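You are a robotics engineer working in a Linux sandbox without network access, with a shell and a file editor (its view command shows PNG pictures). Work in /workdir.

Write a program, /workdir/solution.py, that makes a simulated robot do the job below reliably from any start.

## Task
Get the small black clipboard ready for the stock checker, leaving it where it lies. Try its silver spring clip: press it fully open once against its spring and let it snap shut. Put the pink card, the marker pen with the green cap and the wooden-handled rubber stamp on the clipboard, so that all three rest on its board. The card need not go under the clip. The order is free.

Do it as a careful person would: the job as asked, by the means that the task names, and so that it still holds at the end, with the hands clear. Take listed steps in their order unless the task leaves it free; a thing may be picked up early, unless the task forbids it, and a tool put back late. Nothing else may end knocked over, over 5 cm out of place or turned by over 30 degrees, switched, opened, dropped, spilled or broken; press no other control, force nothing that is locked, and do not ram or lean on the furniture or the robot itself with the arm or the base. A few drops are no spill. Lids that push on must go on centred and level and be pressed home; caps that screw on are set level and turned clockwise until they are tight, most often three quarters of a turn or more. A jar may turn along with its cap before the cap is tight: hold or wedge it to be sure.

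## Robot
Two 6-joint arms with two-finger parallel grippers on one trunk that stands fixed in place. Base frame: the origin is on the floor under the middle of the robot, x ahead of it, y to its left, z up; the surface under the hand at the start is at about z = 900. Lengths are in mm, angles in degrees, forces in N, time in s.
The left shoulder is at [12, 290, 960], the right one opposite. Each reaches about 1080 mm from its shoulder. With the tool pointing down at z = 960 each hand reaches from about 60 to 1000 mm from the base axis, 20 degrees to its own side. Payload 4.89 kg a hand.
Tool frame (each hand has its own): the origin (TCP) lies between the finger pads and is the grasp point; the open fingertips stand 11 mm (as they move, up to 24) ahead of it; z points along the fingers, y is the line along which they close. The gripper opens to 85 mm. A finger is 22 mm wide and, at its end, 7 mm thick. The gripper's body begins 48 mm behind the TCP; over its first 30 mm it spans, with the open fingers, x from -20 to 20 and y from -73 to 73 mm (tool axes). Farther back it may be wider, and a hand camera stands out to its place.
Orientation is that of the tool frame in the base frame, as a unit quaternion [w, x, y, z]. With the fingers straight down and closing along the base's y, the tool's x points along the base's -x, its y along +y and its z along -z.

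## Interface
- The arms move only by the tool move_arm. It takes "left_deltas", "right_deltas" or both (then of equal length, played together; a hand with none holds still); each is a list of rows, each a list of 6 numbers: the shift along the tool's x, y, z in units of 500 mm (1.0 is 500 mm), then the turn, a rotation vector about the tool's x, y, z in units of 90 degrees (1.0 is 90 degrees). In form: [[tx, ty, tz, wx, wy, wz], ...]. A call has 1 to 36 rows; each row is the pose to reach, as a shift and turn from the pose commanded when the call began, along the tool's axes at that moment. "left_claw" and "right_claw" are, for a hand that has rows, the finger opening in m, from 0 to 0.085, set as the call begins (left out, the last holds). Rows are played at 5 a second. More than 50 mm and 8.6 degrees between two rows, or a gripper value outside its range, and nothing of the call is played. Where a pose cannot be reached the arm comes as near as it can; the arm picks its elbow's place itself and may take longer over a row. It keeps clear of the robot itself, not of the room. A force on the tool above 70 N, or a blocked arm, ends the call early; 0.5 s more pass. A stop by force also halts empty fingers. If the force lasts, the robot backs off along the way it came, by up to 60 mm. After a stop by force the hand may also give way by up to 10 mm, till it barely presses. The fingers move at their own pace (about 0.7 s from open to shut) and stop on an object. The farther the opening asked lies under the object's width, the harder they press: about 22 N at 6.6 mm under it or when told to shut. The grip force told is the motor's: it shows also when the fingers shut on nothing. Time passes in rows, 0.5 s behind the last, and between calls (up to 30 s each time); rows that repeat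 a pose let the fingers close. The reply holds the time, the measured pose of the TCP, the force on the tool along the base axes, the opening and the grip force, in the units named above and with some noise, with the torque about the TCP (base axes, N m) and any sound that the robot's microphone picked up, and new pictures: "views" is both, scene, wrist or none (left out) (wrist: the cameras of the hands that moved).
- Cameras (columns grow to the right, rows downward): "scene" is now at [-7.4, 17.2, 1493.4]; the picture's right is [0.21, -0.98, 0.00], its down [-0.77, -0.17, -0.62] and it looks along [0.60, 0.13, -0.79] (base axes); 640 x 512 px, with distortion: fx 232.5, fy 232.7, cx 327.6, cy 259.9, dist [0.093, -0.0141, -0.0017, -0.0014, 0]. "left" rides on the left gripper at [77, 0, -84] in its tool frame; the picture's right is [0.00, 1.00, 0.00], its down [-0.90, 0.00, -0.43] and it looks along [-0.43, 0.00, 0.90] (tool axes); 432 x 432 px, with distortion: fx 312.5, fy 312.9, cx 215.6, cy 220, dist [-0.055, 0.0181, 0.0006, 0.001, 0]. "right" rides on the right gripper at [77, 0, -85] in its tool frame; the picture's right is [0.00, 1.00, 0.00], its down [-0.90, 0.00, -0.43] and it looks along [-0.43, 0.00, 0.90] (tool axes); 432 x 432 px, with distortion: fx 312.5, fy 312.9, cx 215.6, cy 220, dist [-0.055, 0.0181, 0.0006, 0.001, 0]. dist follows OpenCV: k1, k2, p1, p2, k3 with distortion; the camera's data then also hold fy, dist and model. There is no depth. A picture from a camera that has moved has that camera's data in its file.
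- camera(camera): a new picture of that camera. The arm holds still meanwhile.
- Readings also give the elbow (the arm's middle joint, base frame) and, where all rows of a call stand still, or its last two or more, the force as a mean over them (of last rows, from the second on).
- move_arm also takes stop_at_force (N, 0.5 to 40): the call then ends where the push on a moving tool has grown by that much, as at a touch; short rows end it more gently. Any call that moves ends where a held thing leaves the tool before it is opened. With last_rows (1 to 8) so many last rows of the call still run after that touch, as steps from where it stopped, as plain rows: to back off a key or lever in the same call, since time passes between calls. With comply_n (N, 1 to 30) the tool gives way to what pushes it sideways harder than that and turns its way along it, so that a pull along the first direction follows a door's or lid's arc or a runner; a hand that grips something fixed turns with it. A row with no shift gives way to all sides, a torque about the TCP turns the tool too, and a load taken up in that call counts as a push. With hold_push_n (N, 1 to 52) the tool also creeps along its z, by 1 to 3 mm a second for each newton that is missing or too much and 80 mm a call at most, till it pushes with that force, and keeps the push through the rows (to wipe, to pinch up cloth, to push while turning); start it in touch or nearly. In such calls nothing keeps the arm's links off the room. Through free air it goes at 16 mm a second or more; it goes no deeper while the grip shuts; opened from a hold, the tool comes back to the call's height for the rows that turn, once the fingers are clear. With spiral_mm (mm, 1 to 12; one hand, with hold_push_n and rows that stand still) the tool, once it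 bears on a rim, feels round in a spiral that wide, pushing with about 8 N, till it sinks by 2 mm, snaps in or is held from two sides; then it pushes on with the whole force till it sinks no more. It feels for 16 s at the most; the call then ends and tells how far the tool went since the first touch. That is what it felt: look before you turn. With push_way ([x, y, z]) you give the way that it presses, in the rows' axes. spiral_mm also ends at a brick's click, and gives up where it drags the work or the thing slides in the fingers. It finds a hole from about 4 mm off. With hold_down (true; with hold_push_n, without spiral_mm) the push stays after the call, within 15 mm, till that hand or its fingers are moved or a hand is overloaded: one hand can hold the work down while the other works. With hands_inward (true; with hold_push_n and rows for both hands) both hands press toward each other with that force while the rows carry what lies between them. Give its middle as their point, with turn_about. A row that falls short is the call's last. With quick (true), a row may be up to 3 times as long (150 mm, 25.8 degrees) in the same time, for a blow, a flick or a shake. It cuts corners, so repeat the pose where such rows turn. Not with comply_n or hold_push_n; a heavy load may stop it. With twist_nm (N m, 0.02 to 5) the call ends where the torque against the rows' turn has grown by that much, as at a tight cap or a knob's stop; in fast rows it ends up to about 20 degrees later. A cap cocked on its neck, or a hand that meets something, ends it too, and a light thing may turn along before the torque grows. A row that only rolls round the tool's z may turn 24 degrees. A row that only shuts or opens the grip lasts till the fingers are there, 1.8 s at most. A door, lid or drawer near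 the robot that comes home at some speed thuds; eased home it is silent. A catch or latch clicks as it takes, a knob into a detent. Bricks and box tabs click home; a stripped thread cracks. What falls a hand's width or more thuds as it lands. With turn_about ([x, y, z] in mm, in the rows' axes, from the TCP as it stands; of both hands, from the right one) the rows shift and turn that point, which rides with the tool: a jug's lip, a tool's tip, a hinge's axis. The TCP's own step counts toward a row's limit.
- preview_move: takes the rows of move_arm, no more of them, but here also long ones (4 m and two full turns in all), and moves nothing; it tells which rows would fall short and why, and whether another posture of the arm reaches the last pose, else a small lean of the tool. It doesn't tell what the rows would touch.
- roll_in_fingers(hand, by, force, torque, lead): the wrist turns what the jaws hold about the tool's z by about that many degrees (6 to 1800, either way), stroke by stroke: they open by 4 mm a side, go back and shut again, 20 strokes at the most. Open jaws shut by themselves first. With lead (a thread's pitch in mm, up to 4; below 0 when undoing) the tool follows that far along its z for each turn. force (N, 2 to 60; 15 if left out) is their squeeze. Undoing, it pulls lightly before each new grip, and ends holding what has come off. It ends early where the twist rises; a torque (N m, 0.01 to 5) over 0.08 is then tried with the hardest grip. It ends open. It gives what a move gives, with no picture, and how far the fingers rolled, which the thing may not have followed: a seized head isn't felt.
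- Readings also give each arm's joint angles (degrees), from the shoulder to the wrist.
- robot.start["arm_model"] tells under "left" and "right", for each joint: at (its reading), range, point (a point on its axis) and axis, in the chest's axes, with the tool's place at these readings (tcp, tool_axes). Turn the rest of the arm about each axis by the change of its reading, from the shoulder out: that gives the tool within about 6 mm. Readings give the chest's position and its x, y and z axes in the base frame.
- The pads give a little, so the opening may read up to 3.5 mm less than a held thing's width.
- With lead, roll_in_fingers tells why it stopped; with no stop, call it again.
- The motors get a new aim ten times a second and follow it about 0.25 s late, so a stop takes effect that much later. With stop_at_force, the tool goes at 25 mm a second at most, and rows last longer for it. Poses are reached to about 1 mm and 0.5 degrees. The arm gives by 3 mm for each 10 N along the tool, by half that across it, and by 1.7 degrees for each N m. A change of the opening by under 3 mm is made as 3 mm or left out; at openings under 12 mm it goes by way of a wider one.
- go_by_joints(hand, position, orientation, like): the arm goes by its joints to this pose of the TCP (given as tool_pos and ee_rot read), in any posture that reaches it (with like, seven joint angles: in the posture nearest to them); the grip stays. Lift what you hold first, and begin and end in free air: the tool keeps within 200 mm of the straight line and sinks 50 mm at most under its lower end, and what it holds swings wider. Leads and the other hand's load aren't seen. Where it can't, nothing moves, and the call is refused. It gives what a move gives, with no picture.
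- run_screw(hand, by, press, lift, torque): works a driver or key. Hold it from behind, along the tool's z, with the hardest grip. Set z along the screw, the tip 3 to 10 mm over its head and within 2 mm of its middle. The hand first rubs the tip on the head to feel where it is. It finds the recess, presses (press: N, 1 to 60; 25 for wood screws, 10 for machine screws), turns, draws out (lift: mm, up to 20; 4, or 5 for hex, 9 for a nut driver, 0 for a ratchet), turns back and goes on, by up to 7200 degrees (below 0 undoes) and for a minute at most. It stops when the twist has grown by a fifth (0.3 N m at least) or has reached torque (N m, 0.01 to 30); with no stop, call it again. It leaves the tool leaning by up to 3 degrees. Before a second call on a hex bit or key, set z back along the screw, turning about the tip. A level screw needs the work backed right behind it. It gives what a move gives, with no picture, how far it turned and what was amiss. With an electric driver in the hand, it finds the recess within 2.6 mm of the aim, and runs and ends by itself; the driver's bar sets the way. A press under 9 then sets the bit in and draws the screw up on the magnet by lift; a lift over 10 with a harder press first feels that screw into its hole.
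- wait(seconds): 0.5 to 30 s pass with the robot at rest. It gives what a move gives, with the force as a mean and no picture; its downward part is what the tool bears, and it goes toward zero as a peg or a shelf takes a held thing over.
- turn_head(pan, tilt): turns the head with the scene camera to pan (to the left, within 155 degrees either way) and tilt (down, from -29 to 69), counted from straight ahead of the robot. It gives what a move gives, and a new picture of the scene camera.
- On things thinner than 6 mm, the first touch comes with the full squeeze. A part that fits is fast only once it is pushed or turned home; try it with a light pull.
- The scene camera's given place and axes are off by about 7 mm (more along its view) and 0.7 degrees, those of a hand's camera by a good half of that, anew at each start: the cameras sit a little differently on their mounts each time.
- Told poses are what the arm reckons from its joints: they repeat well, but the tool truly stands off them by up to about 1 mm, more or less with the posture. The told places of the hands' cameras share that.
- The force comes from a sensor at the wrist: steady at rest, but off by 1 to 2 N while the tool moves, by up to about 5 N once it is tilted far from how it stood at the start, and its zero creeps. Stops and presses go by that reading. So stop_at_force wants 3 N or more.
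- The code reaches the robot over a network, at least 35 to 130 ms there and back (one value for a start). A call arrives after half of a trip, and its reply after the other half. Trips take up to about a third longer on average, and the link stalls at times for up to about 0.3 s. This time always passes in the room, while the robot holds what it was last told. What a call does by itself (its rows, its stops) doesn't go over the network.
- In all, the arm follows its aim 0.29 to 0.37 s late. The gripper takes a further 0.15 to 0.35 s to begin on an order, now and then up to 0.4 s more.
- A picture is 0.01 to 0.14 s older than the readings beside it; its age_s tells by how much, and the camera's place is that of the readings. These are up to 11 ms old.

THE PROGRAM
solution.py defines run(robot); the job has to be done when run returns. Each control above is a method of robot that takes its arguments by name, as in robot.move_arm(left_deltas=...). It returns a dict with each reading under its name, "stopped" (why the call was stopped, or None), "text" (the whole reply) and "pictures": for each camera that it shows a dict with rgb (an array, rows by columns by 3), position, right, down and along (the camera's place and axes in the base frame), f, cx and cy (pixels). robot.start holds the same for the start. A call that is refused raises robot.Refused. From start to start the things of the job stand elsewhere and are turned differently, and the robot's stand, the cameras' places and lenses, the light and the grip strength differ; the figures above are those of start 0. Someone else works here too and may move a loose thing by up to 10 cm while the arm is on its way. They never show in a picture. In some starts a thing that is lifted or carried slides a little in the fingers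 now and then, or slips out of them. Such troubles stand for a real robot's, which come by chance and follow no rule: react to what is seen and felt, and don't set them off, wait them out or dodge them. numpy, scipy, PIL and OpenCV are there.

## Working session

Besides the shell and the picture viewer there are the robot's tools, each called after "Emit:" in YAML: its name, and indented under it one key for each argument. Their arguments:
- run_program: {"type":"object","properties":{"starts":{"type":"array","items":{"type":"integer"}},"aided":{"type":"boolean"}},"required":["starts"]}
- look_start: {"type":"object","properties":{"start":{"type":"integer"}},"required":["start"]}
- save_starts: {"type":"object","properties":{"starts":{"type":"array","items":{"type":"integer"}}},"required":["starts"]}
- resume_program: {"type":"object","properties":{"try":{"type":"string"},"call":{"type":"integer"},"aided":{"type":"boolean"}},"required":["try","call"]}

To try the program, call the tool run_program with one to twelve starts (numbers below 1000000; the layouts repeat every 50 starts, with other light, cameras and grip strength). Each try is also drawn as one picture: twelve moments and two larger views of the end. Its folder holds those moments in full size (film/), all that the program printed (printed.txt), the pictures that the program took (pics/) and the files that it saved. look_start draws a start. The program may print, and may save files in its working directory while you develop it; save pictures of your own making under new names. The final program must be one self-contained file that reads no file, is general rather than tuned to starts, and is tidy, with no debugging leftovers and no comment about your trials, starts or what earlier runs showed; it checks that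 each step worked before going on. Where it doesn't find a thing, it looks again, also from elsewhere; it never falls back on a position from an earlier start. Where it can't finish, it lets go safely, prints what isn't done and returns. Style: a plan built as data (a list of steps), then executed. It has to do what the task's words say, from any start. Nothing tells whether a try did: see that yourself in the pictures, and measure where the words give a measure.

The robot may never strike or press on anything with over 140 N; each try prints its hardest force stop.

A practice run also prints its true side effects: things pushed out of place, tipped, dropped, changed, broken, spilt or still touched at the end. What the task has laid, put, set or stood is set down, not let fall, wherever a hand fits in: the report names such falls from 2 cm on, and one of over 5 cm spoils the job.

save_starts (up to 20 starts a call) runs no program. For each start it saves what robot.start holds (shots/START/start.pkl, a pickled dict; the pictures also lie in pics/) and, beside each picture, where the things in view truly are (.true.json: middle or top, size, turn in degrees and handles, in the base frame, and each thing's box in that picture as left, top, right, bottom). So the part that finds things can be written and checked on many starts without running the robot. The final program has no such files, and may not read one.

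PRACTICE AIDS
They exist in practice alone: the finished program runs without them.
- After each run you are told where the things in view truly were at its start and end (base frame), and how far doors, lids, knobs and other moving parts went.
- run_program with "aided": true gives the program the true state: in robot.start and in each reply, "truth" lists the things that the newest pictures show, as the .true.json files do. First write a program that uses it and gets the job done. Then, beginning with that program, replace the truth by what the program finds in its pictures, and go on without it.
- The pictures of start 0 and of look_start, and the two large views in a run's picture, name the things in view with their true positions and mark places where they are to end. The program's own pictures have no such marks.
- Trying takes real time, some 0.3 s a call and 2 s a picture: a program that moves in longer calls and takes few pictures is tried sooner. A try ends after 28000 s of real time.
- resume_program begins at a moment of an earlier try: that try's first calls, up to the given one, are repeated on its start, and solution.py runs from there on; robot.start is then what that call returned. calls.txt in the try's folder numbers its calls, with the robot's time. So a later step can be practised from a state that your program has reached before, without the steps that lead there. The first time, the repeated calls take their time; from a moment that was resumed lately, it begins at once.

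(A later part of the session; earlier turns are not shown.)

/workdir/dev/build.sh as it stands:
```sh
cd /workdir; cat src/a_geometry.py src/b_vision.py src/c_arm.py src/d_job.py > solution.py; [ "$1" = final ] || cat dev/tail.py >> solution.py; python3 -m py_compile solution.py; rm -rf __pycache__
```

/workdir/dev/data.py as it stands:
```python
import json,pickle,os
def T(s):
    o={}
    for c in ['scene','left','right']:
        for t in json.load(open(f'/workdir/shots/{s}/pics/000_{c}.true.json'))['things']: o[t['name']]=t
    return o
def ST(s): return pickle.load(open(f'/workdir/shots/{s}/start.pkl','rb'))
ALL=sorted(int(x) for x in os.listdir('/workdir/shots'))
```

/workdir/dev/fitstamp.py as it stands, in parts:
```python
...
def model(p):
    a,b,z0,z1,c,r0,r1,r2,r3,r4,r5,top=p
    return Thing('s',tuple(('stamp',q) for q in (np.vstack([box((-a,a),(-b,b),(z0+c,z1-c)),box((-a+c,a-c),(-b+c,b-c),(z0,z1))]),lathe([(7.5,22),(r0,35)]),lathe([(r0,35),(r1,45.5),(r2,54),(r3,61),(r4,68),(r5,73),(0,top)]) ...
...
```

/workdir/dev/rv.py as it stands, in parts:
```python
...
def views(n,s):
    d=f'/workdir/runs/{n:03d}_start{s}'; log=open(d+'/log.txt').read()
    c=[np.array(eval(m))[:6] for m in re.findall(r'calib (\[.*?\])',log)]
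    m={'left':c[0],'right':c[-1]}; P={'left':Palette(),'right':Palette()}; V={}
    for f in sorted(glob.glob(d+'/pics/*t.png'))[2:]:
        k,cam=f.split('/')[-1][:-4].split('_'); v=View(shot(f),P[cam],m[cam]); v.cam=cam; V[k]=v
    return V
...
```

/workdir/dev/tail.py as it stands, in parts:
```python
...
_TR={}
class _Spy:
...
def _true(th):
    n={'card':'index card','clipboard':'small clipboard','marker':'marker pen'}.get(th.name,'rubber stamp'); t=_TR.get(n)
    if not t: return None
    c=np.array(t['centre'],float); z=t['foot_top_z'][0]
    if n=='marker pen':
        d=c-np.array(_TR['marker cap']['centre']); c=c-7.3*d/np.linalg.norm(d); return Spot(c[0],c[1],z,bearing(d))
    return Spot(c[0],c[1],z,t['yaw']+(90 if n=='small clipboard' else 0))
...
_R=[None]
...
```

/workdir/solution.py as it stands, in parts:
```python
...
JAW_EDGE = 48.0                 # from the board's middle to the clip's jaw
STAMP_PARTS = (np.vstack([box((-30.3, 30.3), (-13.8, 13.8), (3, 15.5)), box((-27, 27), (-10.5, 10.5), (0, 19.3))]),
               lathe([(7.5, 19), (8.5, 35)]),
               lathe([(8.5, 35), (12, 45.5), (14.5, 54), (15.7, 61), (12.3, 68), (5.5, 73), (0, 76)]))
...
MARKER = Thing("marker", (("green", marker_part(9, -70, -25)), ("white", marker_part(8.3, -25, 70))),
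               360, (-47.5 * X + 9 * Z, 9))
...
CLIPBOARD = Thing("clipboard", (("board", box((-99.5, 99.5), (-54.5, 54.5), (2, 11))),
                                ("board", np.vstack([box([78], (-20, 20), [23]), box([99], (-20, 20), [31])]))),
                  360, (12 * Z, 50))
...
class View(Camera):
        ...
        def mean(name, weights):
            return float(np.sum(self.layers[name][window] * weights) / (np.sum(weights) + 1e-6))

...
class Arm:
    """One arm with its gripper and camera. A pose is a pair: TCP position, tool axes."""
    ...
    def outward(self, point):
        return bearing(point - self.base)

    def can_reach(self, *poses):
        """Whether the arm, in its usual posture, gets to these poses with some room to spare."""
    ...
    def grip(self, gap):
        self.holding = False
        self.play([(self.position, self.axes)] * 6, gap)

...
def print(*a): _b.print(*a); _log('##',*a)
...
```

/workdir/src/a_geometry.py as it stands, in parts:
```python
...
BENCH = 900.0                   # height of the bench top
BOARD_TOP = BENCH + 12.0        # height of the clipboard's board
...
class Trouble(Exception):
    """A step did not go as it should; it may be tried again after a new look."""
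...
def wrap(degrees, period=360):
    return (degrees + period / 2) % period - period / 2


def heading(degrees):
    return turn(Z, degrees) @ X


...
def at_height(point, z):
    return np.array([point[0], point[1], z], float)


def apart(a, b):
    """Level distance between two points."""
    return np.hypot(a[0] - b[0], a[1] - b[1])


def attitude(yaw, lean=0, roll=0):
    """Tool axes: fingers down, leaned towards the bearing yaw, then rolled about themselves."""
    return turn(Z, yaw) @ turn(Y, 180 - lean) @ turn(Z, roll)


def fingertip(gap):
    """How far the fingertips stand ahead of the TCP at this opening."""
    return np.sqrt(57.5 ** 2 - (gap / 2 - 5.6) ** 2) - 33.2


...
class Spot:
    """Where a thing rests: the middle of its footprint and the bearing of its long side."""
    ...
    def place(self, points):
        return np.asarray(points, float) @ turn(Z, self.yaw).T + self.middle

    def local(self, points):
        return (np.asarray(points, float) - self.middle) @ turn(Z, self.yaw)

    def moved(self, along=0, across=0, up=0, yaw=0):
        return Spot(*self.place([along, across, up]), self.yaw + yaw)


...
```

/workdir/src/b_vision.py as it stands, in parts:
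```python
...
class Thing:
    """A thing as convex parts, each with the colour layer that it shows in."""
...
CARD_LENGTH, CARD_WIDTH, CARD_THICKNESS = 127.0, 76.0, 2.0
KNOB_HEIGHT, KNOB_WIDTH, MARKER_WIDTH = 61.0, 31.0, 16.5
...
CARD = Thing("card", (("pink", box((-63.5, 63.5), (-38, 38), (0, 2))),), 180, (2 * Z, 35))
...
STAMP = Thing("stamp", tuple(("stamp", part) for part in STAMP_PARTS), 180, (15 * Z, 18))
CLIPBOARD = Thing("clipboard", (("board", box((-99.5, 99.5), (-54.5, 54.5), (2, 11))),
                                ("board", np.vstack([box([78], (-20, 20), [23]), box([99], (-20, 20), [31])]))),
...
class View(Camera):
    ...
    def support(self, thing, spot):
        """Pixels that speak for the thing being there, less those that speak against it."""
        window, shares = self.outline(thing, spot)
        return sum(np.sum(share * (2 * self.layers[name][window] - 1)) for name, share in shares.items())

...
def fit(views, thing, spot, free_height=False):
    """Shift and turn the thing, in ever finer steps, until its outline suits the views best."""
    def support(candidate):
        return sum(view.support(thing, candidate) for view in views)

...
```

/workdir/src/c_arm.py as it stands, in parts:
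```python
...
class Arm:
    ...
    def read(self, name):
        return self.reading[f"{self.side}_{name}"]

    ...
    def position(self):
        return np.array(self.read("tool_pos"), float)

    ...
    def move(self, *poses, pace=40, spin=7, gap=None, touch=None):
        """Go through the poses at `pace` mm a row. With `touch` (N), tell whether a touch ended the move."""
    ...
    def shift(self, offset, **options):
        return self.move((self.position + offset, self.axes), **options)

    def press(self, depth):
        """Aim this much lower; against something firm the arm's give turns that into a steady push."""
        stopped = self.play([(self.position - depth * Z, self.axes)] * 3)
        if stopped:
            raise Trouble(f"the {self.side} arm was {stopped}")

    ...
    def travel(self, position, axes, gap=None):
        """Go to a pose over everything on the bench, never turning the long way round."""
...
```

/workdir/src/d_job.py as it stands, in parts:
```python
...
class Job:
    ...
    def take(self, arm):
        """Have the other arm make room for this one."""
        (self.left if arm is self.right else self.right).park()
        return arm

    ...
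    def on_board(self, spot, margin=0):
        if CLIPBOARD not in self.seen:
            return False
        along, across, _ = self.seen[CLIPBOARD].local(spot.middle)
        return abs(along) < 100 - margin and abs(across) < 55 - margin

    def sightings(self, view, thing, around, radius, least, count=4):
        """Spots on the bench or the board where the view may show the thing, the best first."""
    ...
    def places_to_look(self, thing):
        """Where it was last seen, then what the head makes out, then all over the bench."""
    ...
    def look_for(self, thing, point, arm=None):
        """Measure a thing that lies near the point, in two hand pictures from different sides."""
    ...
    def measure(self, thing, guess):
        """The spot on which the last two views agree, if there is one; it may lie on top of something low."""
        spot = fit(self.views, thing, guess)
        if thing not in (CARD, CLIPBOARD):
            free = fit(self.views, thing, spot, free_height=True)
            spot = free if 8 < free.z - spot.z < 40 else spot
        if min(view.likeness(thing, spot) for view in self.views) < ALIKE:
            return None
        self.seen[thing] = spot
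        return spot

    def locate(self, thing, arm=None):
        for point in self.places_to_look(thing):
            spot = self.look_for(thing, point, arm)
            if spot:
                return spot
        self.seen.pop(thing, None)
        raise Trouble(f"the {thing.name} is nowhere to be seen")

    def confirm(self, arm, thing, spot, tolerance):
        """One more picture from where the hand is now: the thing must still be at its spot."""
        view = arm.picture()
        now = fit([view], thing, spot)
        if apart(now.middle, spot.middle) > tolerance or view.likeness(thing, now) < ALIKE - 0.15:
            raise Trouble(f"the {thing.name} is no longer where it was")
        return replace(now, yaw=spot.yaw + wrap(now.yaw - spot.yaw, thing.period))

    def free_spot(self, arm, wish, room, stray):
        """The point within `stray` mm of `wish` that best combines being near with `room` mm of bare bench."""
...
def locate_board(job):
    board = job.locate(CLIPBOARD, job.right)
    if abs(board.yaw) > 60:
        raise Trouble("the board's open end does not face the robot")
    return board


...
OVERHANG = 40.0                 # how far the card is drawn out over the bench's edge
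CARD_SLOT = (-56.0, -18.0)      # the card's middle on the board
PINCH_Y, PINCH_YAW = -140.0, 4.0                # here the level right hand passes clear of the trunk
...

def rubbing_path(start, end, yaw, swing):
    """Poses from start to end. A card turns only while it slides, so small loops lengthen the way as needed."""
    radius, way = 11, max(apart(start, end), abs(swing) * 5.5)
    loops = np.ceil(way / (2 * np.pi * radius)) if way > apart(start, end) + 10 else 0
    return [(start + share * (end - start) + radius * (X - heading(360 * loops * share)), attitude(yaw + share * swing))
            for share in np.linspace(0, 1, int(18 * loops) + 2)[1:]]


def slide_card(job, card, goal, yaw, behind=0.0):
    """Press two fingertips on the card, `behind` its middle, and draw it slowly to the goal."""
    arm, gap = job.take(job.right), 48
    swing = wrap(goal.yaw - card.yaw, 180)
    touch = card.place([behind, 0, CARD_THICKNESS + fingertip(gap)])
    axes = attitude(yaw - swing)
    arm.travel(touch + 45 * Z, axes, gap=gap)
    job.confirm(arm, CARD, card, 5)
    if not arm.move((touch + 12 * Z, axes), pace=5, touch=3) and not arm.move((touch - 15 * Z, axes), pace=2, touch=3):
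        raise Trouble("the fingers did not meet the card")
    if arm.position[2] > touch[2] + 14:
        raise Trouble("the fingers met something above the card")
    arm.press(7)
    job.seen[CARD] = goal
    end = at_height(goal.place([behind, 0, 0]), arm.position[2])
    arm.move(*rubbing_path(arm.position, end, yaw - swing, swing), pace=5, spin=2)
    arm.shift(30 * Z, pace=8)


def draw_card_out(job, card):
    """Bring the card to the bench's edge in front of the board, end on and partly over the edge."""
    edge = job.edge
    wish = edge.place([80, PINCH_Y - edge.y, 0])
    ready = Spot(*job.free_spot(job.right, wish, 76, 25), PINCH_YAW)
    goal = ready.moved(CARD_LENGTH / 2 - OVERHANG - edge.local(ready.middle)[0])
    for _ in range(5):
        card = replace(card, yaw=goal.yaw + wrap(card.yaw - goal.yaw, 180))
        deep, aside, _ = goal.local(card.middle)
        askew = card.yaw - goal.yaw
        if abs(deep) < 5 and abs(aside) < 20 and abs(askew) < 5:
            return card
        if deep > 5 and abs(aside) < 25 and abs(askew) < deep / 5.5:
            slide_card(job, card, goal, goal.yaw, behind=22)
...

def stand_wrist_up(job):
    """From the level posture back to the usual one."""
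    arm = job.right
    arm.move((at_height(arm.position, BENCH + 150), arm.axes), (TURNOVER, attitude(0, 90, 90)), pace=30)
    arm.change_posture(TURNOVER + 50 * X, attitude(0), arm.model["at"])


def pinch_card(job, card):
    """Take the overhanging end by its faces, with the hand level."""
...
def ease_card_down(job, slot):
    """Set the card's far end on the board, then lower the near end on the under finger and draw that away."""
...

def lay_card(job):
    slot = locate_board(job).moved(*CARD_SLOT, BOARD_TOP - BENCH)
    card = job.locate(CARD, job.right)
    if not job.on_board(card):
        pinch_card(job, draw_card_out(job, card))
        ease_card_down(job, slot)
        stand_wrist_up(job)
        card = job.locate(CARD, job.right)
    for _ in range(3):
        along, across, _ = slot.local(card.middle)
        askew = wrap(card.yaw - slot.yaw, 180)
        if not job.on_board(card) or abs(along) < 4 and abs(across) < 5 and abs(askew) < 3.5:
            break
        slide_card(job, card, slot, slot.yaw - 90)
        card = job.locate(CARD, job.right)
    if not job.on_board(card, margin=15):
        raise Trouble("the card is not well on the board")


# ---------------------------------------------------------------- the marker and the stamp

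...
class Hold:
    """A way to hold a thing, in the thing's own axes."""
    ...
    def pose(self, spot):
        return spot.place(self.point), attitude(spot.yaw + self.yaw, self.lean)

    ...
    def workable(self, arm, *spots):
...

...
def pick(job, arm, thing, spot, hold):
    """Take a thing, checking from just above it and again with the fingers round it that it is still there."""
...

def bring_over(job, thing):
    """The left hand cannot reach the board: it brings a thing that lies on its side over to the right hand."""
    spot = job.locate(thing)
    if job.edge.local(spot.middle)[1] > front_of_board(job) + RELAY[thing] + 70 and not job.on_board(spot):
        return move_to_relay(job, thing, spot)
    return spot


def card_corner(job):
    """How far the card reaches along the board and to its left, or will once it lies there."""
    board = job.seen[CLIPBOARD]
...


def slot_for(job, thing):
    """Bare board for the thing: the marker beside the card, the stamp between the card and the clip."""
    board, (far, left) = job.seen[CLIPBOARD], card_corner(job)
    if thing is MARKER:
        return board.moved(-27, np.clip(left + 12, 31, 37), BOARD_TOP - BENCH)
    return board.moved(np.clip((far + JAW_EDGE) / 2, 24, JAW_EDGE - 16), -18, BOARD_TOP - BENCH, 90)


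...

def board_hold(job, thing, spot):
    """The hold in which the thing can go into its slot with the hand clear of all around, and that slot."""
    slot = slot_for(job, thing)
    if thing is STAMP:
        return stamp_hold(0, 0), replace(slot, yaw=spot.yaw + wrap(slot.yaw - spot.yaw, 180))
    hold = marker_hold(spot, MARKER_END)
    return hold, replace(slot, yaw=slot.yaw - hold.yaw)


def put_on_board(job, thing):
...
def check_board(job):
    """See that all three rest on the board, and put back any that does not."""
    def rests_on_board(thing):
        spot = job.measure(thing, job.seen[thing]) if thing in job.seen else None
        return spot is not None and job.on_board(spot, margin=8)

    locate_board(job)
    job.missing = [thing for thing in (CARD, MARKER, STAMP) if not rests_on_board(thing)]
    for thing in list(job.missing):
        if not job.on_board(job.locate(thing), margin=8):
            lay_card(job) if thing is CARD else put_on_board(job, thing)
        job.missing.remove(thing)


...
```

Emit:
run_program:
  starts: [5,24,11]
  aided: true

```text
start 5: the program ran to its end; ended at 344 s after 176 calls; force stops 0; side effects: none; picture: runs/019_start5/film.png
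truly, at the start (base frame, mm): small clipboard clip middle [909.0, -191.0, 920.0], turned to -0.0 degrees (shut 0.0, open 25.0); index card middle [642.0, -119.0, 901.0], turned 113.0 degrees; small clipboard middle [835.0, -175.0, 909.0], turned -102.0 degrees; marker pen middle [680.0, 327.0, 908.0], turned 0.0 degrees; rubber stamp middle [739.0, 452.0, 939.0], turned -4.0 degrees; white label roll middle [793.0, -319.0, 958.0], turned -90.0 degrees; white label roll middle [757.0, -403.0, 958.0], turned -90.0 degrees; sachet middle [614.0, 186.0, 908.0]; low open carton middle [780.0, -362.0, 952.0], turned -107.0 degrees; marker cap middle [680.0, 272.0, 910.0], turned 0.0 degrees; label roll middle [815.0, -55.0, 929.0], turned -70.0 degrees; sachet middle [644.0, 76.0, 908.0]; label roll middle [738.0, 110.0, 937.0], turned -80.0 degrees; handwritten note middle [605.0, -565.0, 900.0], its own corners [[570.0, -491.0, 901.0], [542.0, -618.0, 900.0], [640.0, -639.0, 900.0], [667.0, -512.0, 900.0]], 100% lying open; label roll middle [828.0, 55.0, 929.0], turned -20.0 degrees
truly, at the end (base frame, mm): small clipboard clip middle [927.0, -194.0, 920.0], turned to -0.0 degrees (shut 0.0, open 25.0); index card middle [789.0, -185.0, 913.0], turned 175.0 degrees; small clipboard middle [852.0, -184.0, 909.0], turned -98.0 degrees; marker pen middle [680.0, 327.0, 908.0], turned 0.0 degrees; rubber stamp middle [739.0, 452.0, 939.0], turned -4.0 degrees; handwritten note middle [605.0, -565.0, 900.0], its own corners [[570.0, -491.0, 901.0], [542.0, -618.0, 900.0], [640.0, -639.0, 900.0], [667.0, -512.0, 900.0]], 100% lying open; white label roll middle [757.0, -403.0, 958.0], turned -90.0 degrees; marker cap middle [680.0, 272.0, 910.0], turned 0.0 degrees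; marker cap middle [552.0, 800.0, 910.0], turned -90.0 degrees; sachet middle [614.0, 186.0, 908.0]
truly, parts that move: small clipboard clip turns from 0 (shut) to 25 (open) degrees: -0 at the start, -0 to -0 on the way, -0 at the end
lay the card on the board: the card would not come to the bench's edge
Not done: the card is not on the board; the marker is not on the board; the stamp is not on the board; the clip has not been tried

start 24: the program ran to its end; ended at 323 s after 153 calls; force stops 0; side effects: none; picture: runs/019_start24/film.png
truly, at the start (base frame, mm): small clipboard clip middle [909.0, -241.0, 920.0], turned to -0.0 degrees (shut 0.0, open 25.0); index card middle [632.0, -160.0, 901.0], turned 84.0 degrees; small clipboard middle [835.0, -225.0, 909.0], turned -102.0 degrees; marker pen middle [680.0, 277.0, 908.0], turned 0.0 degrees; rubber stamp middle [1017.0, 356.0, 939.0], turned 180.0 degrees; sachet middle [614.0, 136.0, 908.0]; marker cap middle [680.0, 222.0, 910.0], turned 0.0 degrees; white label roll middle [793.0, -369.0, 958.0], turned -90.0 degrees; sachet middle [644.0, 26.0, 908.0]; white label roll middle [757.0, -453.0, 958.0], turned -90.0 degrees; label roll middle [738.0, 60.0, 937.0], turned -80.0 degrees; low open carton middle [780.0, -412.0, 952.0], turned -107.0 degrees; label roll middle [815.0, -105.0, 929.0], turned -70.0 degrees
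truly, at the end (base frame, mm): small clipboard clip middle [935.0, -247.0, 920.0], turned to -0.0 degrees (shut 0.0, open 25.0); index card middle [794.0, -235.0, 913.0], turned -6.0 degrees; small clipboard middle [860.0, -236.0, 909.0], turned -98.0 degrees; marker pen middle [680.0, 277.0, 908.0], turned 0.0 degrees; rubber stamp middle [1017.0, 356.0, 939.0], turned 180.0 degrees; handwritten note middle [605.0, -615.0, 900.0], its own corners [[569.0, -541.0, 901.0], [542.0, -668.0, 900.0], [640.0, -689.0, 900.0], [667.0, -562.0, 900.0]], 100% lying open; marker cap middle [552.0, 750.0, 910.0], turned -90.0 degrees; white label roll middle [757.0, -453.0, 958.0], turned -90.0 degrees; marker pen middle [607.0, 750.0, 908.0], turned -90.0 degrees; low open carton middle [780.0, -412.0, 952.0], turned -107.0 degrees
truly, parts that move: small clipboard clip turns from 0 (shut) to 25 (open) degrees: -0 at the start, -0 to -0 on the way, -0 at the end
Not done: the card is not on the board; the marker is not on the board; the stamp is not on the board; the clip has not been tried

start 11: the program ran to its end; ended at 322 s after 156 calls; force stops 0; side effects: none; picture: runs/019_start11/film.png
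truly, at the start (base frame, mm): small clipboard clip middle [909.0, -241.0, 920.0], turned to -0.0 degrees (shut 0.0, open 25.0); index card middle [582.0, -372.0, 901.0], turned -89.0 degrees; small clipboard middle [835.0, -225.0, 909.0], turned -102.0 degrees; marker pen middle [680.0, 277.0, 908.0], turned 0.0 degrees; rubber stamp middle [896.0, 439.0, 939.0], turned -129.0 degrees; sachet middle [614.0, 136.0, 908.0]; sachet middle [644.0, 26.0, 908.0]; white label roll middle [793.0, -369.0, 958.0], turned -90.0 degrees; marker cap middle [680.0, 222.0, 910.0], turned 0.0 degrees; label roll middle [738.0, 60.0, 937.0], turned -80.0 degrees; white label roll middle [757.0, -453.0, 958.0], turned -90.0 degrees; label roll middle [815.0, -105.0, 929.0], turned -70.0 degrees; low open carton middle [780.0, -412.0, 952.0], turned -107.0 degrees
truly, at the end (base frame, mm): small clipboard clip middle [931.0, -245.0, 920.0], turned to -0.0 degrees (shut 0.0, open 25.0); index card middle [792.0, -234.0, 913.0], turned 174.0 degrees; small clipboard middle [857.0, -234.0, 909.0], turned -98.0 degrees; marker pen middle [680.0, 277.0, 908.0], turned 0.0 degrees; rubber stamp middle [896.0, 439.0, 939.0], turned -129.0 degrees; handwritten note middle [605.0, -615.0, 900.0], its own corners [[569.0, -541.0, 901.0], [542.0, -668.0, 900.0], [640.0, -689.0, 900.0], [667.0, -562.0, 900.0]], 100% lying open; marker cap middle [552.0, 750.0, 910.0], turned -90.0 degrees; white label roll middle [757.0, -453.0, 958.0], turned -90.0 degrees; marker pen middle [607.0, 750.0, 908.0], turned -90.0 degrees; low open carton middle [780.0, -412.0, 952.0], turned -107.0 degrees
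truly, parts that move: small clipboard clip turns from 0 (shut) to 25 (open) degrees: -0 at the start, -0 to -0 on the way, -0 at the end
Not done: the card is not on the board; the marker is not on the board; the stamp is not on the board; the clip has not been tried
```

```bash
cd /workdir && for s in 5 24 11; do echo == $s; grep "measure card\|measure clip\|!\|##\|^[0-9]" runs/019_start$s/log.txt | cut -c1-110 | tail -n +5; done; grep press runs/019_start5/log.txt | head -3
```

```text
== 5
   27 measure clipboard (833.7,-174.1,900.0,-12.0) [0.99, 0.99] err(-1.3,0.9,0.0,0.0)
   31 measure card (641.2,-117.8,900.0,-66.8) [0.98, 0.98] err(-0.8,1.2,0.0,0.2)
   ! 40 70.2 [] stopped in row 15 (right hand): the held thing left the tool; the commanded pose is now the me
   47 measure card (588.5,-129.4,900.0,-27.0) [0.98, 0.98] err(-1.5,1.6,0.0,0.0)
   ! 54 104.4 [] stopped in row 25 (right hand): the held thing left the tool; the commanded pose is now the m
   61 measure card (573.4,-137.8,900.0,-12.0) [0.98, 0.98] err(-0.6,1.2,0.0,0.0)
   ! 70 137.8 [] stopped in row 4 (right hand): the held thing left the tool; the commanded pose is now the me
   76 measure card (570.7,-139.5,900.0,2.2) [0.99, 0.98] err(-0.3,1.5,0.0,0.2)
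   ! 84 164.8 [] stopped in row 3 (right hand): the held thing left the tool; the commanded pose is now the me
   90 measure card (522.7,-143.9,900.0,3.5) [0.99, 0.98] err(-1.3,1.1,0.0,0.5)
   ! 98 188.7 [] stopped in row 4 (right hand): the held thing left the tool; the commanded pose is now the me
   104 measure card (517.3,-145.0,900.0,3.8) [0.99, 0.98] err(-1.7,1.0,0.0,-0.2)
## lay the card on the board: the card would not come to the bench's edge
   109 measure clipboard (833.7,-174.3,900.0,-12.0) [0.99, 0.99] err(-1.3,0.7,0.0,0.0)
   113 measure card (517.1,-145.1,900.0,3.8) [0.99, 0.98] err(-1.9,0.9,0.0,-0.2)
   132 measure card (777.0,-180.4,912.0,-12.0) [0.96, 0.94] err(-0.0,1.6,0.0,0.0)
132 259.1 x
   136 measure clipboard (832.5,-174.2,900.0,-12.0) [0.98, 0.96] err(-2.5,0.8,0.0,0.0)
   140 measure card (777.1,-180.4,912.0,-12.0) [0.96, 0.94] err(0.1,1.6,0.0,0.0)
   153 measure clipboard (846.6,-174.2,900.0,-6.5) [0.99, 0.92] err(-2.4,0.8,0.0,0.5)
   157 measure card (784.2,-176.2,912.0,-4.8) [0.92, 0.88] err(0.2,0.8,0.0,-0.8)
   ! 165 323.7 [] stopped in row 4 (right hand): the held thing left the tool; the commanded pose is now the m
   171 measure card (788.1,-184.8,912.0,-6.0) [0.92, 0.89] err(-0.9,0.2,0.0,-1.0)
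   175 measure clipboard (850.9,-182.9,900.0,-7.8) [0.99, 0.98] err(-1.1,1.1,0.0,0.2)
## Not done: the card is not on the board; the marker is not on the board; the stamp is not on the board; the 
== 24
   27 measure clipboard (835.5,-224.2,900.0,-12.2) [0.99, 0.99] err(0.5,0.8,0.0,-0.2)
   31 measure card (633.0,-159.5,900.0,84.2) [0.99, 0.98] err(1.0,0.5,0.0,0.2)
   ! 44 97.0 [] stopped in row 3 (right hand): the held thing left the tool; the commanded pose is now the mea
   50 measure card (571.3,-143.1,900.0,8.2) [0.99, 0.98] err(1.3,0.9,0.0,0.2)
   65 measure card (570.3,-242.0,900.0,8.0) [0.99, 0.98] err(1.3,1.0,0.0,0.0)
   ! 73 154.3 [] stopped in row 4 (right hand): the held thing left the tool; the commanded pose is now the me
   79 measure card (572.3,-149.5,900.0,3.8) [0.99, 0.98] err(1.3,0.5,0.0,-0.2)
   ! 87 180.5 [] stopped in row 4 (right hand): the held thing left the tool; the commanded pose is now the me
   93 measure card (518.9,-146.2,900.0,4.2) [0.99, 0.98] err(-0.1,0.8,0.0,0.2)
   110 measure card (775.6,-229.3,912.0,-12.8) [0.95, 0.94] err(1.6,0.7,0.0,0.2)
110 237.1 x
   114 measure clipboard (834.8,-224.3,900.0,-12.2) [0.98, 0.99] err(-0.2,0.7,0.0,-0.2)
   118 measure card (775.9,-229.3,912.0,-12.5) [0.96, 0.94] err(1.9,0.7,0.0,0.5)
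   131 measure clipboard (853.6,-224.3,900.0,-6.5) [0.99, 0.99] err(-0.4,0.7,0.0,-0.5)
   135 measure card (788.2,-224.8,912.0,-4.8) [0.92, 0.87] err(1.2,0.2,0.0,-0.8)
   148 measure card (795.6,-235.0,912.0,-6.8) [0.93, 0.88] err(1.6,0.0,0.0,-0.8)
   152 measure clipboard (860.8,-235.8,900.0,-8.2) [0.99, 0.99] err(0.8,0.2,0.0,-0.2)
## Not done: the card is not on the board; the marker is not on the board; the stamp is not on the board; the 
== 11
   27 measure clipboard (832.7,-226.0,900.0,-12.0) [0.99, 0.99] err(-2.3,-1.0,0.0,0.0)
   31 measure card (580.4,-372.2,900.0,-88.5) [0.98, 0.97] err(-1.6,-0.2,0.0,0.5)
   ! 45 103.9 [] stopped in row 3 (right hand): the held thing left the tool; the commanded pose is now the me
   51 measure card (575.9,-141.4,900.0,15.0) [0.99, 0.98] err(-2.1,-0.4,0.0,0.0)
   ! 58 127.8 [] stopped in row 5 (right hand): the held thing left the tool; the commanded pose is now the me
   67 measure card (588.1,-213.2,900.0,14.2) [0.99, 0.98] err(-1.9,-0.2,0.0,0.2)
   ! 75 158.5 [] stopped in row 4 (right hand): the held thing left the tool; the commanded pose is now the me
   81 measure card (574.0,-154.8,900.0,6.0) [0.99, 0.98] err(-2.0,-0.8,0.0,0.0)
   ! 89 183.8 [] stopped in row 4 (right hand): the held thing left the tool; the commanded pose is now the me
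   95 measure card (518.3,-145.9,900.0,4.5) [0.99, 0.98] err(-2.7,-0.9,0.0,0.5)
   112 measure card (774.3,-232.0,912.0,-11.8) [0.96, 0.95] err(-0.7,0.0,0.0,0.2)
112 238.4 x
   116 measure clipboard (831.5,-225.7,900.0,-12.0) [0.98, 0.98] err(-3.5,-0.7,0.0,0.0)
   120 measure card (774.0,-232.2,912.0,-11.8) [0.96, 0.94] err(-1.0,-0.2,0.0,0.2)
   133 measure clipboard (849.2,-224.9,900.0,-6.5) [0.99, 0.99] err(-2.8,0.1,0.0,-0.5)
   137 measure card (785.2,-226.8,912.0,-4.0) [0.92, 0.91] err(-0.8,-0.8,0.0,0.0)
   ! 145 301.8 [] stopped in row 4 (right hand): the held thing left the tool; the commanded pose is now the m
   151 measure card (790.3,-235.1,912.0,-6.8) [0.93, 0.91] err(-1.7,-1.1,0.0,-0.8)
   155 measure clipboard (854.6,-234.5,900.0,-8.2) [0.99, 0.98] err(-2.4,-0.5,0.0,-0.2)
## Not done: the card is not on the board; the marker is not on the board; the stamp is not on the board; the 
     press 7 [ 642.  -117.6  922.4] [0.7, -0.6, 12.3]
     press 7 [ 589.8 -129.3  923.1] [0.4, 0.4, 14.4]
     press 7 [ 573.8 -137.6  923.1] [-2.2, -0.4, 14.6]
```

```bash
cd /workdir && python3 - <<'E'
p='src/d_job.py'; s=open(p).read()
def rep(a,b,cnt=1):
    global s
    assert s.count(a)==cnt,(a,s.count(a)); s=s.replace(a,b)
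a=s.index("def rubbing_path"); b=s.index("def stand_wrist_up")
s=s[:a]+'''def rubbing_path(start, end, yaw, swing):
    """Poses from start to end. A card turns only while it slides, so small loops lengthen the way as needed."""
    radius, way = 11, abs(swing) * 4
    loops = np.ceil(way / (2 * np.pi * radius)) if way > apart(start, end) + 10 else 0
    return [(start + share * (end - start) + radius * (X - heading(360 * loops * share)), attitude(yaw + share * swing))
            for share in np.linspace(0, 1, int(18 * loops) + 2)[1:]]


def slide_card(job, card, goal, gap, twist=0, ahead=0):
    """Press two fingertips on the card, `ahead` of its middle and twisted against it, and draw it to the goal."""
    arm, axes = job.take(job.right), attitude(card.yaw + twist)
    touch = card.place([ahead, 0, CARD_THICKNESS + fingertip(gap)])
    arm.travel(touch + 45 * Z, axes, gap=gap)
    job.confirm(arm, CARD, card, 5)
    if not arm.move((touch + 12 * Z, axes), pace=5, touch=3) and not arm.move((touch - 15 * Z, axes), pace=2, touch=3):
        raise Trouble("the fingers did not meet the card")
    if arm.position[2] > touch[2] + 14:
        raise Trouble("the fingers met something above the card")
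    arm.press(7)
    job.seen[CARD] = goal
    end = at_height(goal.place([ahead, 0, 0]), arm.position[2])
    arm.move(*rubbing_path(arm.position, end, card.yaw + twist, goal.yaw - card.yaw), pace=4.5, spin=2)
    arm.shift(30 * Z, pace=8)


def draw_card_out(job, card):
    """Bring the card to the bench's edge in front of the board, end on and partly over the edge."""
    edge = job.edge
    wish = edge.place([80, PINCH_Y - edge.y, 0])
    ready = Spot(*job.free_spot(job.right, wish, 76, 25), PINCH_YAW)
    goal = ready.moved(CARD_LENGTH / 2 - OVERHANG - edge.local(ready.middle)[0])
    for _ in range(6):
        card = replace(card, yaw=goal.yaw + wrap(card.yaw - goal.yaw, 180))
        deep, aside, _ = goal.local(card.middle)
        askew = card.yaw - goal.yaw
        if -5 < deep < 10 and abs(aside) < 20 and abs(askew) < 5:
            return card
        if job.on_board(card.moved(CARD_LENGTH / 2)):
            slide_card(job, card, card.moved(-80), 45, ahead=-45)       # by the end that is off the board
        elif deep > 5 and abs(aside) < 25 and abs(askew) < deep / 5.5:
            slide_card(job, card, goal, 45, ahead=22)                   # by the part that stays on the bench
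        else:
            slide_card(job, card, ready, 85, twist=-90 if askew > -15 else 90)      # with the best purchase
        card = job.locate(CARD, job.right)
    raise Trouble("the card would not come to the bench's edge")


'''+s[b:]
a=s.index("def lay_card"); b=s.index("# ---------------------------------------------------------------- the marker and the stamp")
s=s[:a]+'''def lay_card(job):
    board = locate_board(job)

    def lies_well(card):
        return job.on_board(card) and board.local(card.middle)[0] > -80

    card = job.locate(CARD, job.right)
    if lies_well(card):
        return
    pinch_card(job, draw_card_out(job, card))
    ease_card_down(job, board.moved(*CARD_SLOT, BOARD_TOP - BENCH))
    stand_wrist_up(job)
    if not lies_well(job.locate(CARD, job.right)):
        raise Trouble("the card is not well on the board")


'''+s[b:]
open(p,'w').write(s)
E
sed -n '/^def card_corner/,/^def check_board/p' src/d_job.py >/dev/null; grep -B3 -A6 "slipped" runs/018_start20/log.txt | cut -c1-150;  grep -B3 -A4 "slipped" runs/018_start24/log.txt | cut -c1-150; grep -B2 -A3 "slipped" runs/016_start20/log.txt | cut -c1-150; grep -h "grip 0\|grip 4[0-9]\|grip 2[0-9]" runs/018_start{11,2}/log.txt
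```

```text
   158 confirm stamp d [-2.5 -0.3] -1.0 0.68 err(-2.0,2.7,9.0,2.5)
     159 grip 0 [670.5 361.5 973.5] 30.4 30.0
   ! 161 291.7 [] stopped in row 24 (left hand): the held thing left the tool; the commanded pose is now the measured one
## bring the stamp over: it slipped out of the fingers
   167 measure stamp (484.4,247.7,908.8,19.5) [0.77, 0.68] err(3.4,2.7,8.8,0.5)
   free [ 495.7 -252.5  900. ] [ 495.7 -252.5  900. ]
   lane aside 0
   172 confirm stamp d [-0.4 -1. ] -0.8 0.76 err(3.0,1.6,8.8,-0.2)
   174 confirm stamp d [-2.5 -0.2] -2.0 0.72 err(0.4,1.5,8.8,-2.2)
     175 grip 0 [484.1 245.9 973.3] 31.3 29.7
   242 confirm stamp d [-0.2 -0.2] -0.2 0.76 err(1.5,1.1,8.5,0.0)
     243 grip 0 [1016.8  356.7  979.9] 30.8 39.2
   ! 245 469.2 [] stopped in row 25 (left hand): the held thing left the tool; the commanded pose is now the measured one
## bring the stamp over: it slipped out of the fingers
   253 measure stamp (602.2,305.3,911.8,-1.8) [0.87, 0.81] err(2.2,1.3,11.8,0.2)
   free [ 589.7 -297.3  900. ] [ 589.7 -297.3  900. ]
   lane aside 0
   258 confirm stamp d [-0.  -0.3] 0.5 0.81 err(2.2,1.0,11.8,0.8)
     419 grip 0 [ 494.8 -252.9  970.7] 31.3 29.1
   ! 421 723.1 [] stopped in row 7 (right hand): the held thing left the tool; the commanded pose is now the measured one
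## put the stamp on the board: it slipped out of the fingers
   ! 423 725.2 [] stopped in row 3 (right hand): the held thing left the tool; the commanded pose is now the measured one
   428 measure stamp (484.6,-255.0,905.8,6.2) [0.93, 0.78] err(-1.4,-0.0,5.8,-0.8)
   432 measure clipboard (732.3,-174.8,900.0,-12.2) [0.99, 0.99] err(-1.7,0.2,0.0,-0.2)
     131 grip 0 [ 453.8 -148.3  902.5] 2.3 17.0
     159 grip 0 [899.  434.7 963.8] 31.3 21.8
     164 grip 43 [ 592.  -298.   963.9] 43.7 0.0
     217 grip 0 [684.6 292.8 927.2] 16.8 21.9
     221 grip 29 [ 606.6 -157.7  927.3] 28.3 0.1
     238 grip 0 [ 617.1 -170.   927.8] 17.2 21.5
     242 grip 29 [ 851.3 -197.4  939.5] 28.8 0.0
     262 grip 0 [ 590.8 -296.2  963.9] 31.3 22.0
     266 grip 43 [ 856.8 -248.5  975.5] 43.7 0.0
     133 grip 0 [ 405.8 -147.6  901.3] 2.5 22.7
     161 grip 0 [697.2 279.3 964.6] 31.2 27.6
     166 grip 43 [ 546.7 -302.3  963.9] 43.1 0.0
     186 grip 0 [630.4 272.1 927.2] 16.7 27.9
     190 grip 29 [ 545.1 -146.8  927.2] 28.3 0.1
     207 grip 0 [ 570.9 -176.6  926.6] 16.7 27.7
     211 grip 29 [ 804.4 -196.2  938.6] 28.3 0.0
     231 grip 0 [ 546.9 -302.6  963.9] 31.2 27.5
     235 grip 43 [ 809.  -250.6  975.9] 43.1 0.1
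```

```bash
cd /workdir && python3 - <<'E'
p='src/d_job.py'; s=open(p).read()
def rep(a,b,cnt=1):
    global s
    assert s.count(a)==cnt,(a,s.count(a)); s=s.replace(a,b)
rep("8 < free.z - spot.z < 40","12 < free.z - spot.z < 40")
a=s.index("def slot_for"); b=s.index("def board_hold")
s=s[:a]+'''def stamp_room(job):
    """From where to where along the board the stamp may stand: between card and clip, else wholly on the card."""
    far = card_corner(job)[0]
    return (max(far + 1, 0), JAW_EDGE) if JAW_EDGE - far > 31 else (far - 50, far - 2)


def slot_for(job, thing):
    """The thing's place on the board: the marker's is beside the card, the stamp's crosswise beyond it."""
    if thing is MARKER:
        return job.seen[CLIPBOARD].moved(-27, np.clip(card_corner(job)[1] + 12, 31, 37), BOARD_TOP - BENCH)
    return job.seen[CLIPBOARD].moved(np.mean(stamp_room(job)), -18, BOARD_TOP - BENCH, 90)


def well_placed(job, thing, spot):
    """In its slot; once that has been tried for three times, anywhere well on the board will do."""
    slot = slot_for(job, thing)
    along, across, _ = np.abs(slot.local(spot.middle))
    if thing is MARKER:
        in_slot = along < 12 and across < 4.5 and abs(wrap(spot.yaw - slot.yaw, 180)) < 5
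    else:
        foot, (near, far) = job.seen[CLIPBOARD].local(spot.place(STAMP_PARTS[0]))[:, 0], stamp_room(job)
        in_slot = along < 10 and near < foot.min() and foot.max() < far
    return in_slot or job.attempt >= 3 and job.on_board(spot, margin=12)


'''+s[b:]
open(p,'w').write(s)
E
sh dev/build.sh final; cat > /tmp/a.py <<'E'
import sys; sys.path.insert(0,'/workdir/dev'); sys.path.insert(0,'/workdir'); sys.dont_write_bytecode=True
from solution import *
from data import ST
from multiprocessing import Pool
class R: start=ST(0)
arms={'L':Arm(R,'left'),'R':Arm(R,'right')}
print(arms['L'].model['range'])
def one(a):
    n,p=a; arm=arms[n]; out=f'{n} {p} out {arm.outward(np.array([*p,0.])):4.0f} '
    for lean,z in ((-45,927),(-30,927),(45,972),(60,970)):
        out+=f' {lean}:'
        for yaw in range(-180,180,20):
            ax=attitude(yaw,lean); q=np.array([*p,z],float)
            out+='#' if arm.can_reach((q,ax),(q-60*ax[:,2],ax)) else '.'
    return out
print('\n'.join(Pool(4).map(one,[(n,p) for p in ((500,300),(560,100),(500,-50),(560,-250),(680,-200),(800,350)) for n in 'LR'])))
E
python3 /tmp/a.py
```

```text
[[-170.0, 170.0], [-95.0, 112.0], [0.0, 0.0], [2.0, 164.0], [-66.0, 273.0], [-170.0, 170.0], [-175.0, 175.0]]
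L (500, 300) out  -15  -45:.################# -30:.################# 45:.################# 60:..######.########.
R (500, 300) out   59  -45:...#####.........# -30:...#####........## 45:........#########. 60:........#########.
L (560, 100) out  -33  -45:#################. -30:#################. 45:.################. 60:.##############...
R (560, 100) out   46  -45:...######.....#### -30:...#######...##### 45:......############ 60:......###########.
L (500, -50) out  -47  -45:######..########.. -30:.###############.. 45:###############... 60:.#############....
R (500, -50) out   40  -45:..################ -30:..################ 45:#..############### 60:#..###############
L (560, -250) out  -53  -45:.##........#####.. -30:.##........#####.. 45:..##########...... 60:..#########.......
R (560, -250) out   19  -45:.################# -30:.################# 45:.################# 60:..################
L (680, -200) out  -45  -45:.##.........####.. -30:.##.........####.. 45:...#########...... 60:...#########......
R (680, -200) out   20  -45:.########...###### -30:.################# 45:...############### 60:....#############.
L (800, 350) out   -5  -45:.#####......###### -30:.######....####### 45:....###########... 60:....###########...
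R (800, 350) out   46  -45:.................. -30:.................. 45:.................. 60:...........##.....
```

```bash
cd /workdir && python3 - <<'E'
def rep(a,b,cnt=1):
    global s
    assert s.count(a)==cnt,(a,s.count(a)); s=s.replace(a,b)
p='src/b_vision.py'; s=open(p).read()
rep('''CLIPBOARD = Thing(''','''FALLEN_STAMP = Thing("fallen stamp", tuple(("stamp", part[:, [2, 0, 1]] + [-38, 0, 14.5]) for part in STAMP_PARTS),
                     360, (-27 * X + 20 * Z, 16))
CLIPBOARD = Thing(''')
open(p,'w').write(s)
p='src/d_job.py'; s=open(p).read()
rep('''def bring_over(job, thing):
    """The left hand cannot reach the board: it brings a thing that lies on its side over to the right hand."""
    spot = job.locate(thing)
''','''def stand_up(job, fallen):
    """Take the fallen stamp by its knob with the hand leaning one way, and set it down leaning the other."""
    def by_knob(knob, yaw, lean):
        return Hold(knob - 14 * attitude(yaw, lean)[:, 2], yaw, lean, KNOB_WIDTH)

    arms = sorted((job.left, job.right), key=lambda arm: apart(arm.base, fallen.middle))
    point = job.free_spot(arms[0], job.edge.place([100, job.edge.local(fallen.middle)[1], 0]), 70, 200)
    for skew, arm, lean in product((0, 15, -15), arms, (45, 35)):
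        lying, standing = by_knob(np.array([23, 0, 17.5]), skew, -lean), by_knob(KNOB_HEIGHT * Z, -90, 90 - lean)
        facing = np.clip(fallen.yaw + skew, arm.outward(point) - 30, arm.outward(point) + 30)
        over, goal = Spot(*point, facing - skew).moved(-23, 0, 30), Spot(*point, facing + 90)
        if lying.workable(arm, fallen, over) and standing.workable(arm, goal):
            fallen = pick(job, arm, FALLEN_STAMP, fallen, lying)
            over = replace(over, z=max(over.z, fallen.z + 14))
            try:
                halfway = Spot(*(at_height(fallen.middle, over.z) + over.middle) / 2, (fallen.yaw + over.yaw) / 2)
                arm.move(*map(lying.pose, (replace(fallen, z=over.z), halfway, over)), pace=12, spin=5)
            finally:
                job.seen[STAMP] = Spot(*at_height(arm.position, BENCH))
            return carry(job, arm, STAMP, standing, [goal, goal], 25)
    raise Trouble("the fallen stamp is out of reach")


def locate_stamp(job):
    """Where the stamp stands; if trouble has left it lying, it is stood up first."""
    def best_support(thing, point):
        guesses = job.sightings(job.views[0], thing, point, 90, 0)[:2]
        fits = [fit(job.views, thing, guess) for guess in guesses]
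        return max((sum(view.support(thing, spot) for view in job.views) for spot in fits), default=0)

    for point in job.places_to_look(STAMP):
        fallen = job.attempt and job.look_for(FALLEN_STAMP, point)
        if fallen and best_support(FALLEN_STAMP, fallen.middle) > best_support(STAMP, fallen.middle):
            stand_up(job, fallen)
            return job.locate(STAMP)
        standing = job.look_for(STAMP, point)
        if standing:
            return standing
    raise Trouble("the stamp is nowhere to be seen")


def bring_over(job, thing):
    """The left hand cannot reach the board: it brings a thing that lies on its side over to the right hand."""
    spot = locate_stamp(job) if thing is STAMP else job.locate(thing)
''')
rep('''        if not job.on_board(job.locate(thing), margin=8):
            lay_card(job) if thing is CARD else put_on_board(job, thing)
''','''        lay_card(job) if thing is CARD else put_on_board(job, thing)
''')
open(p,'w').write(s)
p='dev/tail.py'; s=open(p).read()
rep('''    t=_TR.get(n)
''' if False else "t=_TR.get(n)\n","t=_TR.get(n)\n    if th.name=='fallen stamp': return None\n")
open(p,'w').write(s)
E
cat > dev/drop.py <<'E'
_carry=carry; _dropped=set()
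def carry(job,arm,thing,hold,route,clearance):
    if thing not in _dropped and arm is job.left:
        _dropped.add(thing)
        key=int(_R[0].x0); dy=_DROPS[key][thing is MARKER]
        y=dy+job.seen[CLIPBOARD].y+225
        a,b=route[1],route[3]; sh=(y-a.y)/(b.y-a.y)
        at=Spot(a.x,y,BENCH+clearance,a.yaw+sh*(b.yaw-a.yaw))
        arm.move(*(hold.pose(replace(s,z=BENCH+clearance)) for s in (route[0],route[1],at)),pace=22,spin=5)
        job.seen[thing]=replace(at,z=BENCH); arm.grip(arm.gap+25)
        raise Trouble('TEST dropped')
    return _carry(job,arm,thing,hold,route,clearance)
_DROPS={784:(182,136),828:(100,172),739:(62,26),695:(-8,100)}
_run2=run
def run(robot):
    _Spy.x0=[t for t in robot.start['truth'] if t['name']=='rubber stamp'][0]['centre'][0]
    _run2(robot)
PLAN=[PLAN[i] for i in (0,1,2,3,6,7,8)]
E
sh dev/build.sh; cat dev/drop.py >> solution.py
```

```text
(no output)
```

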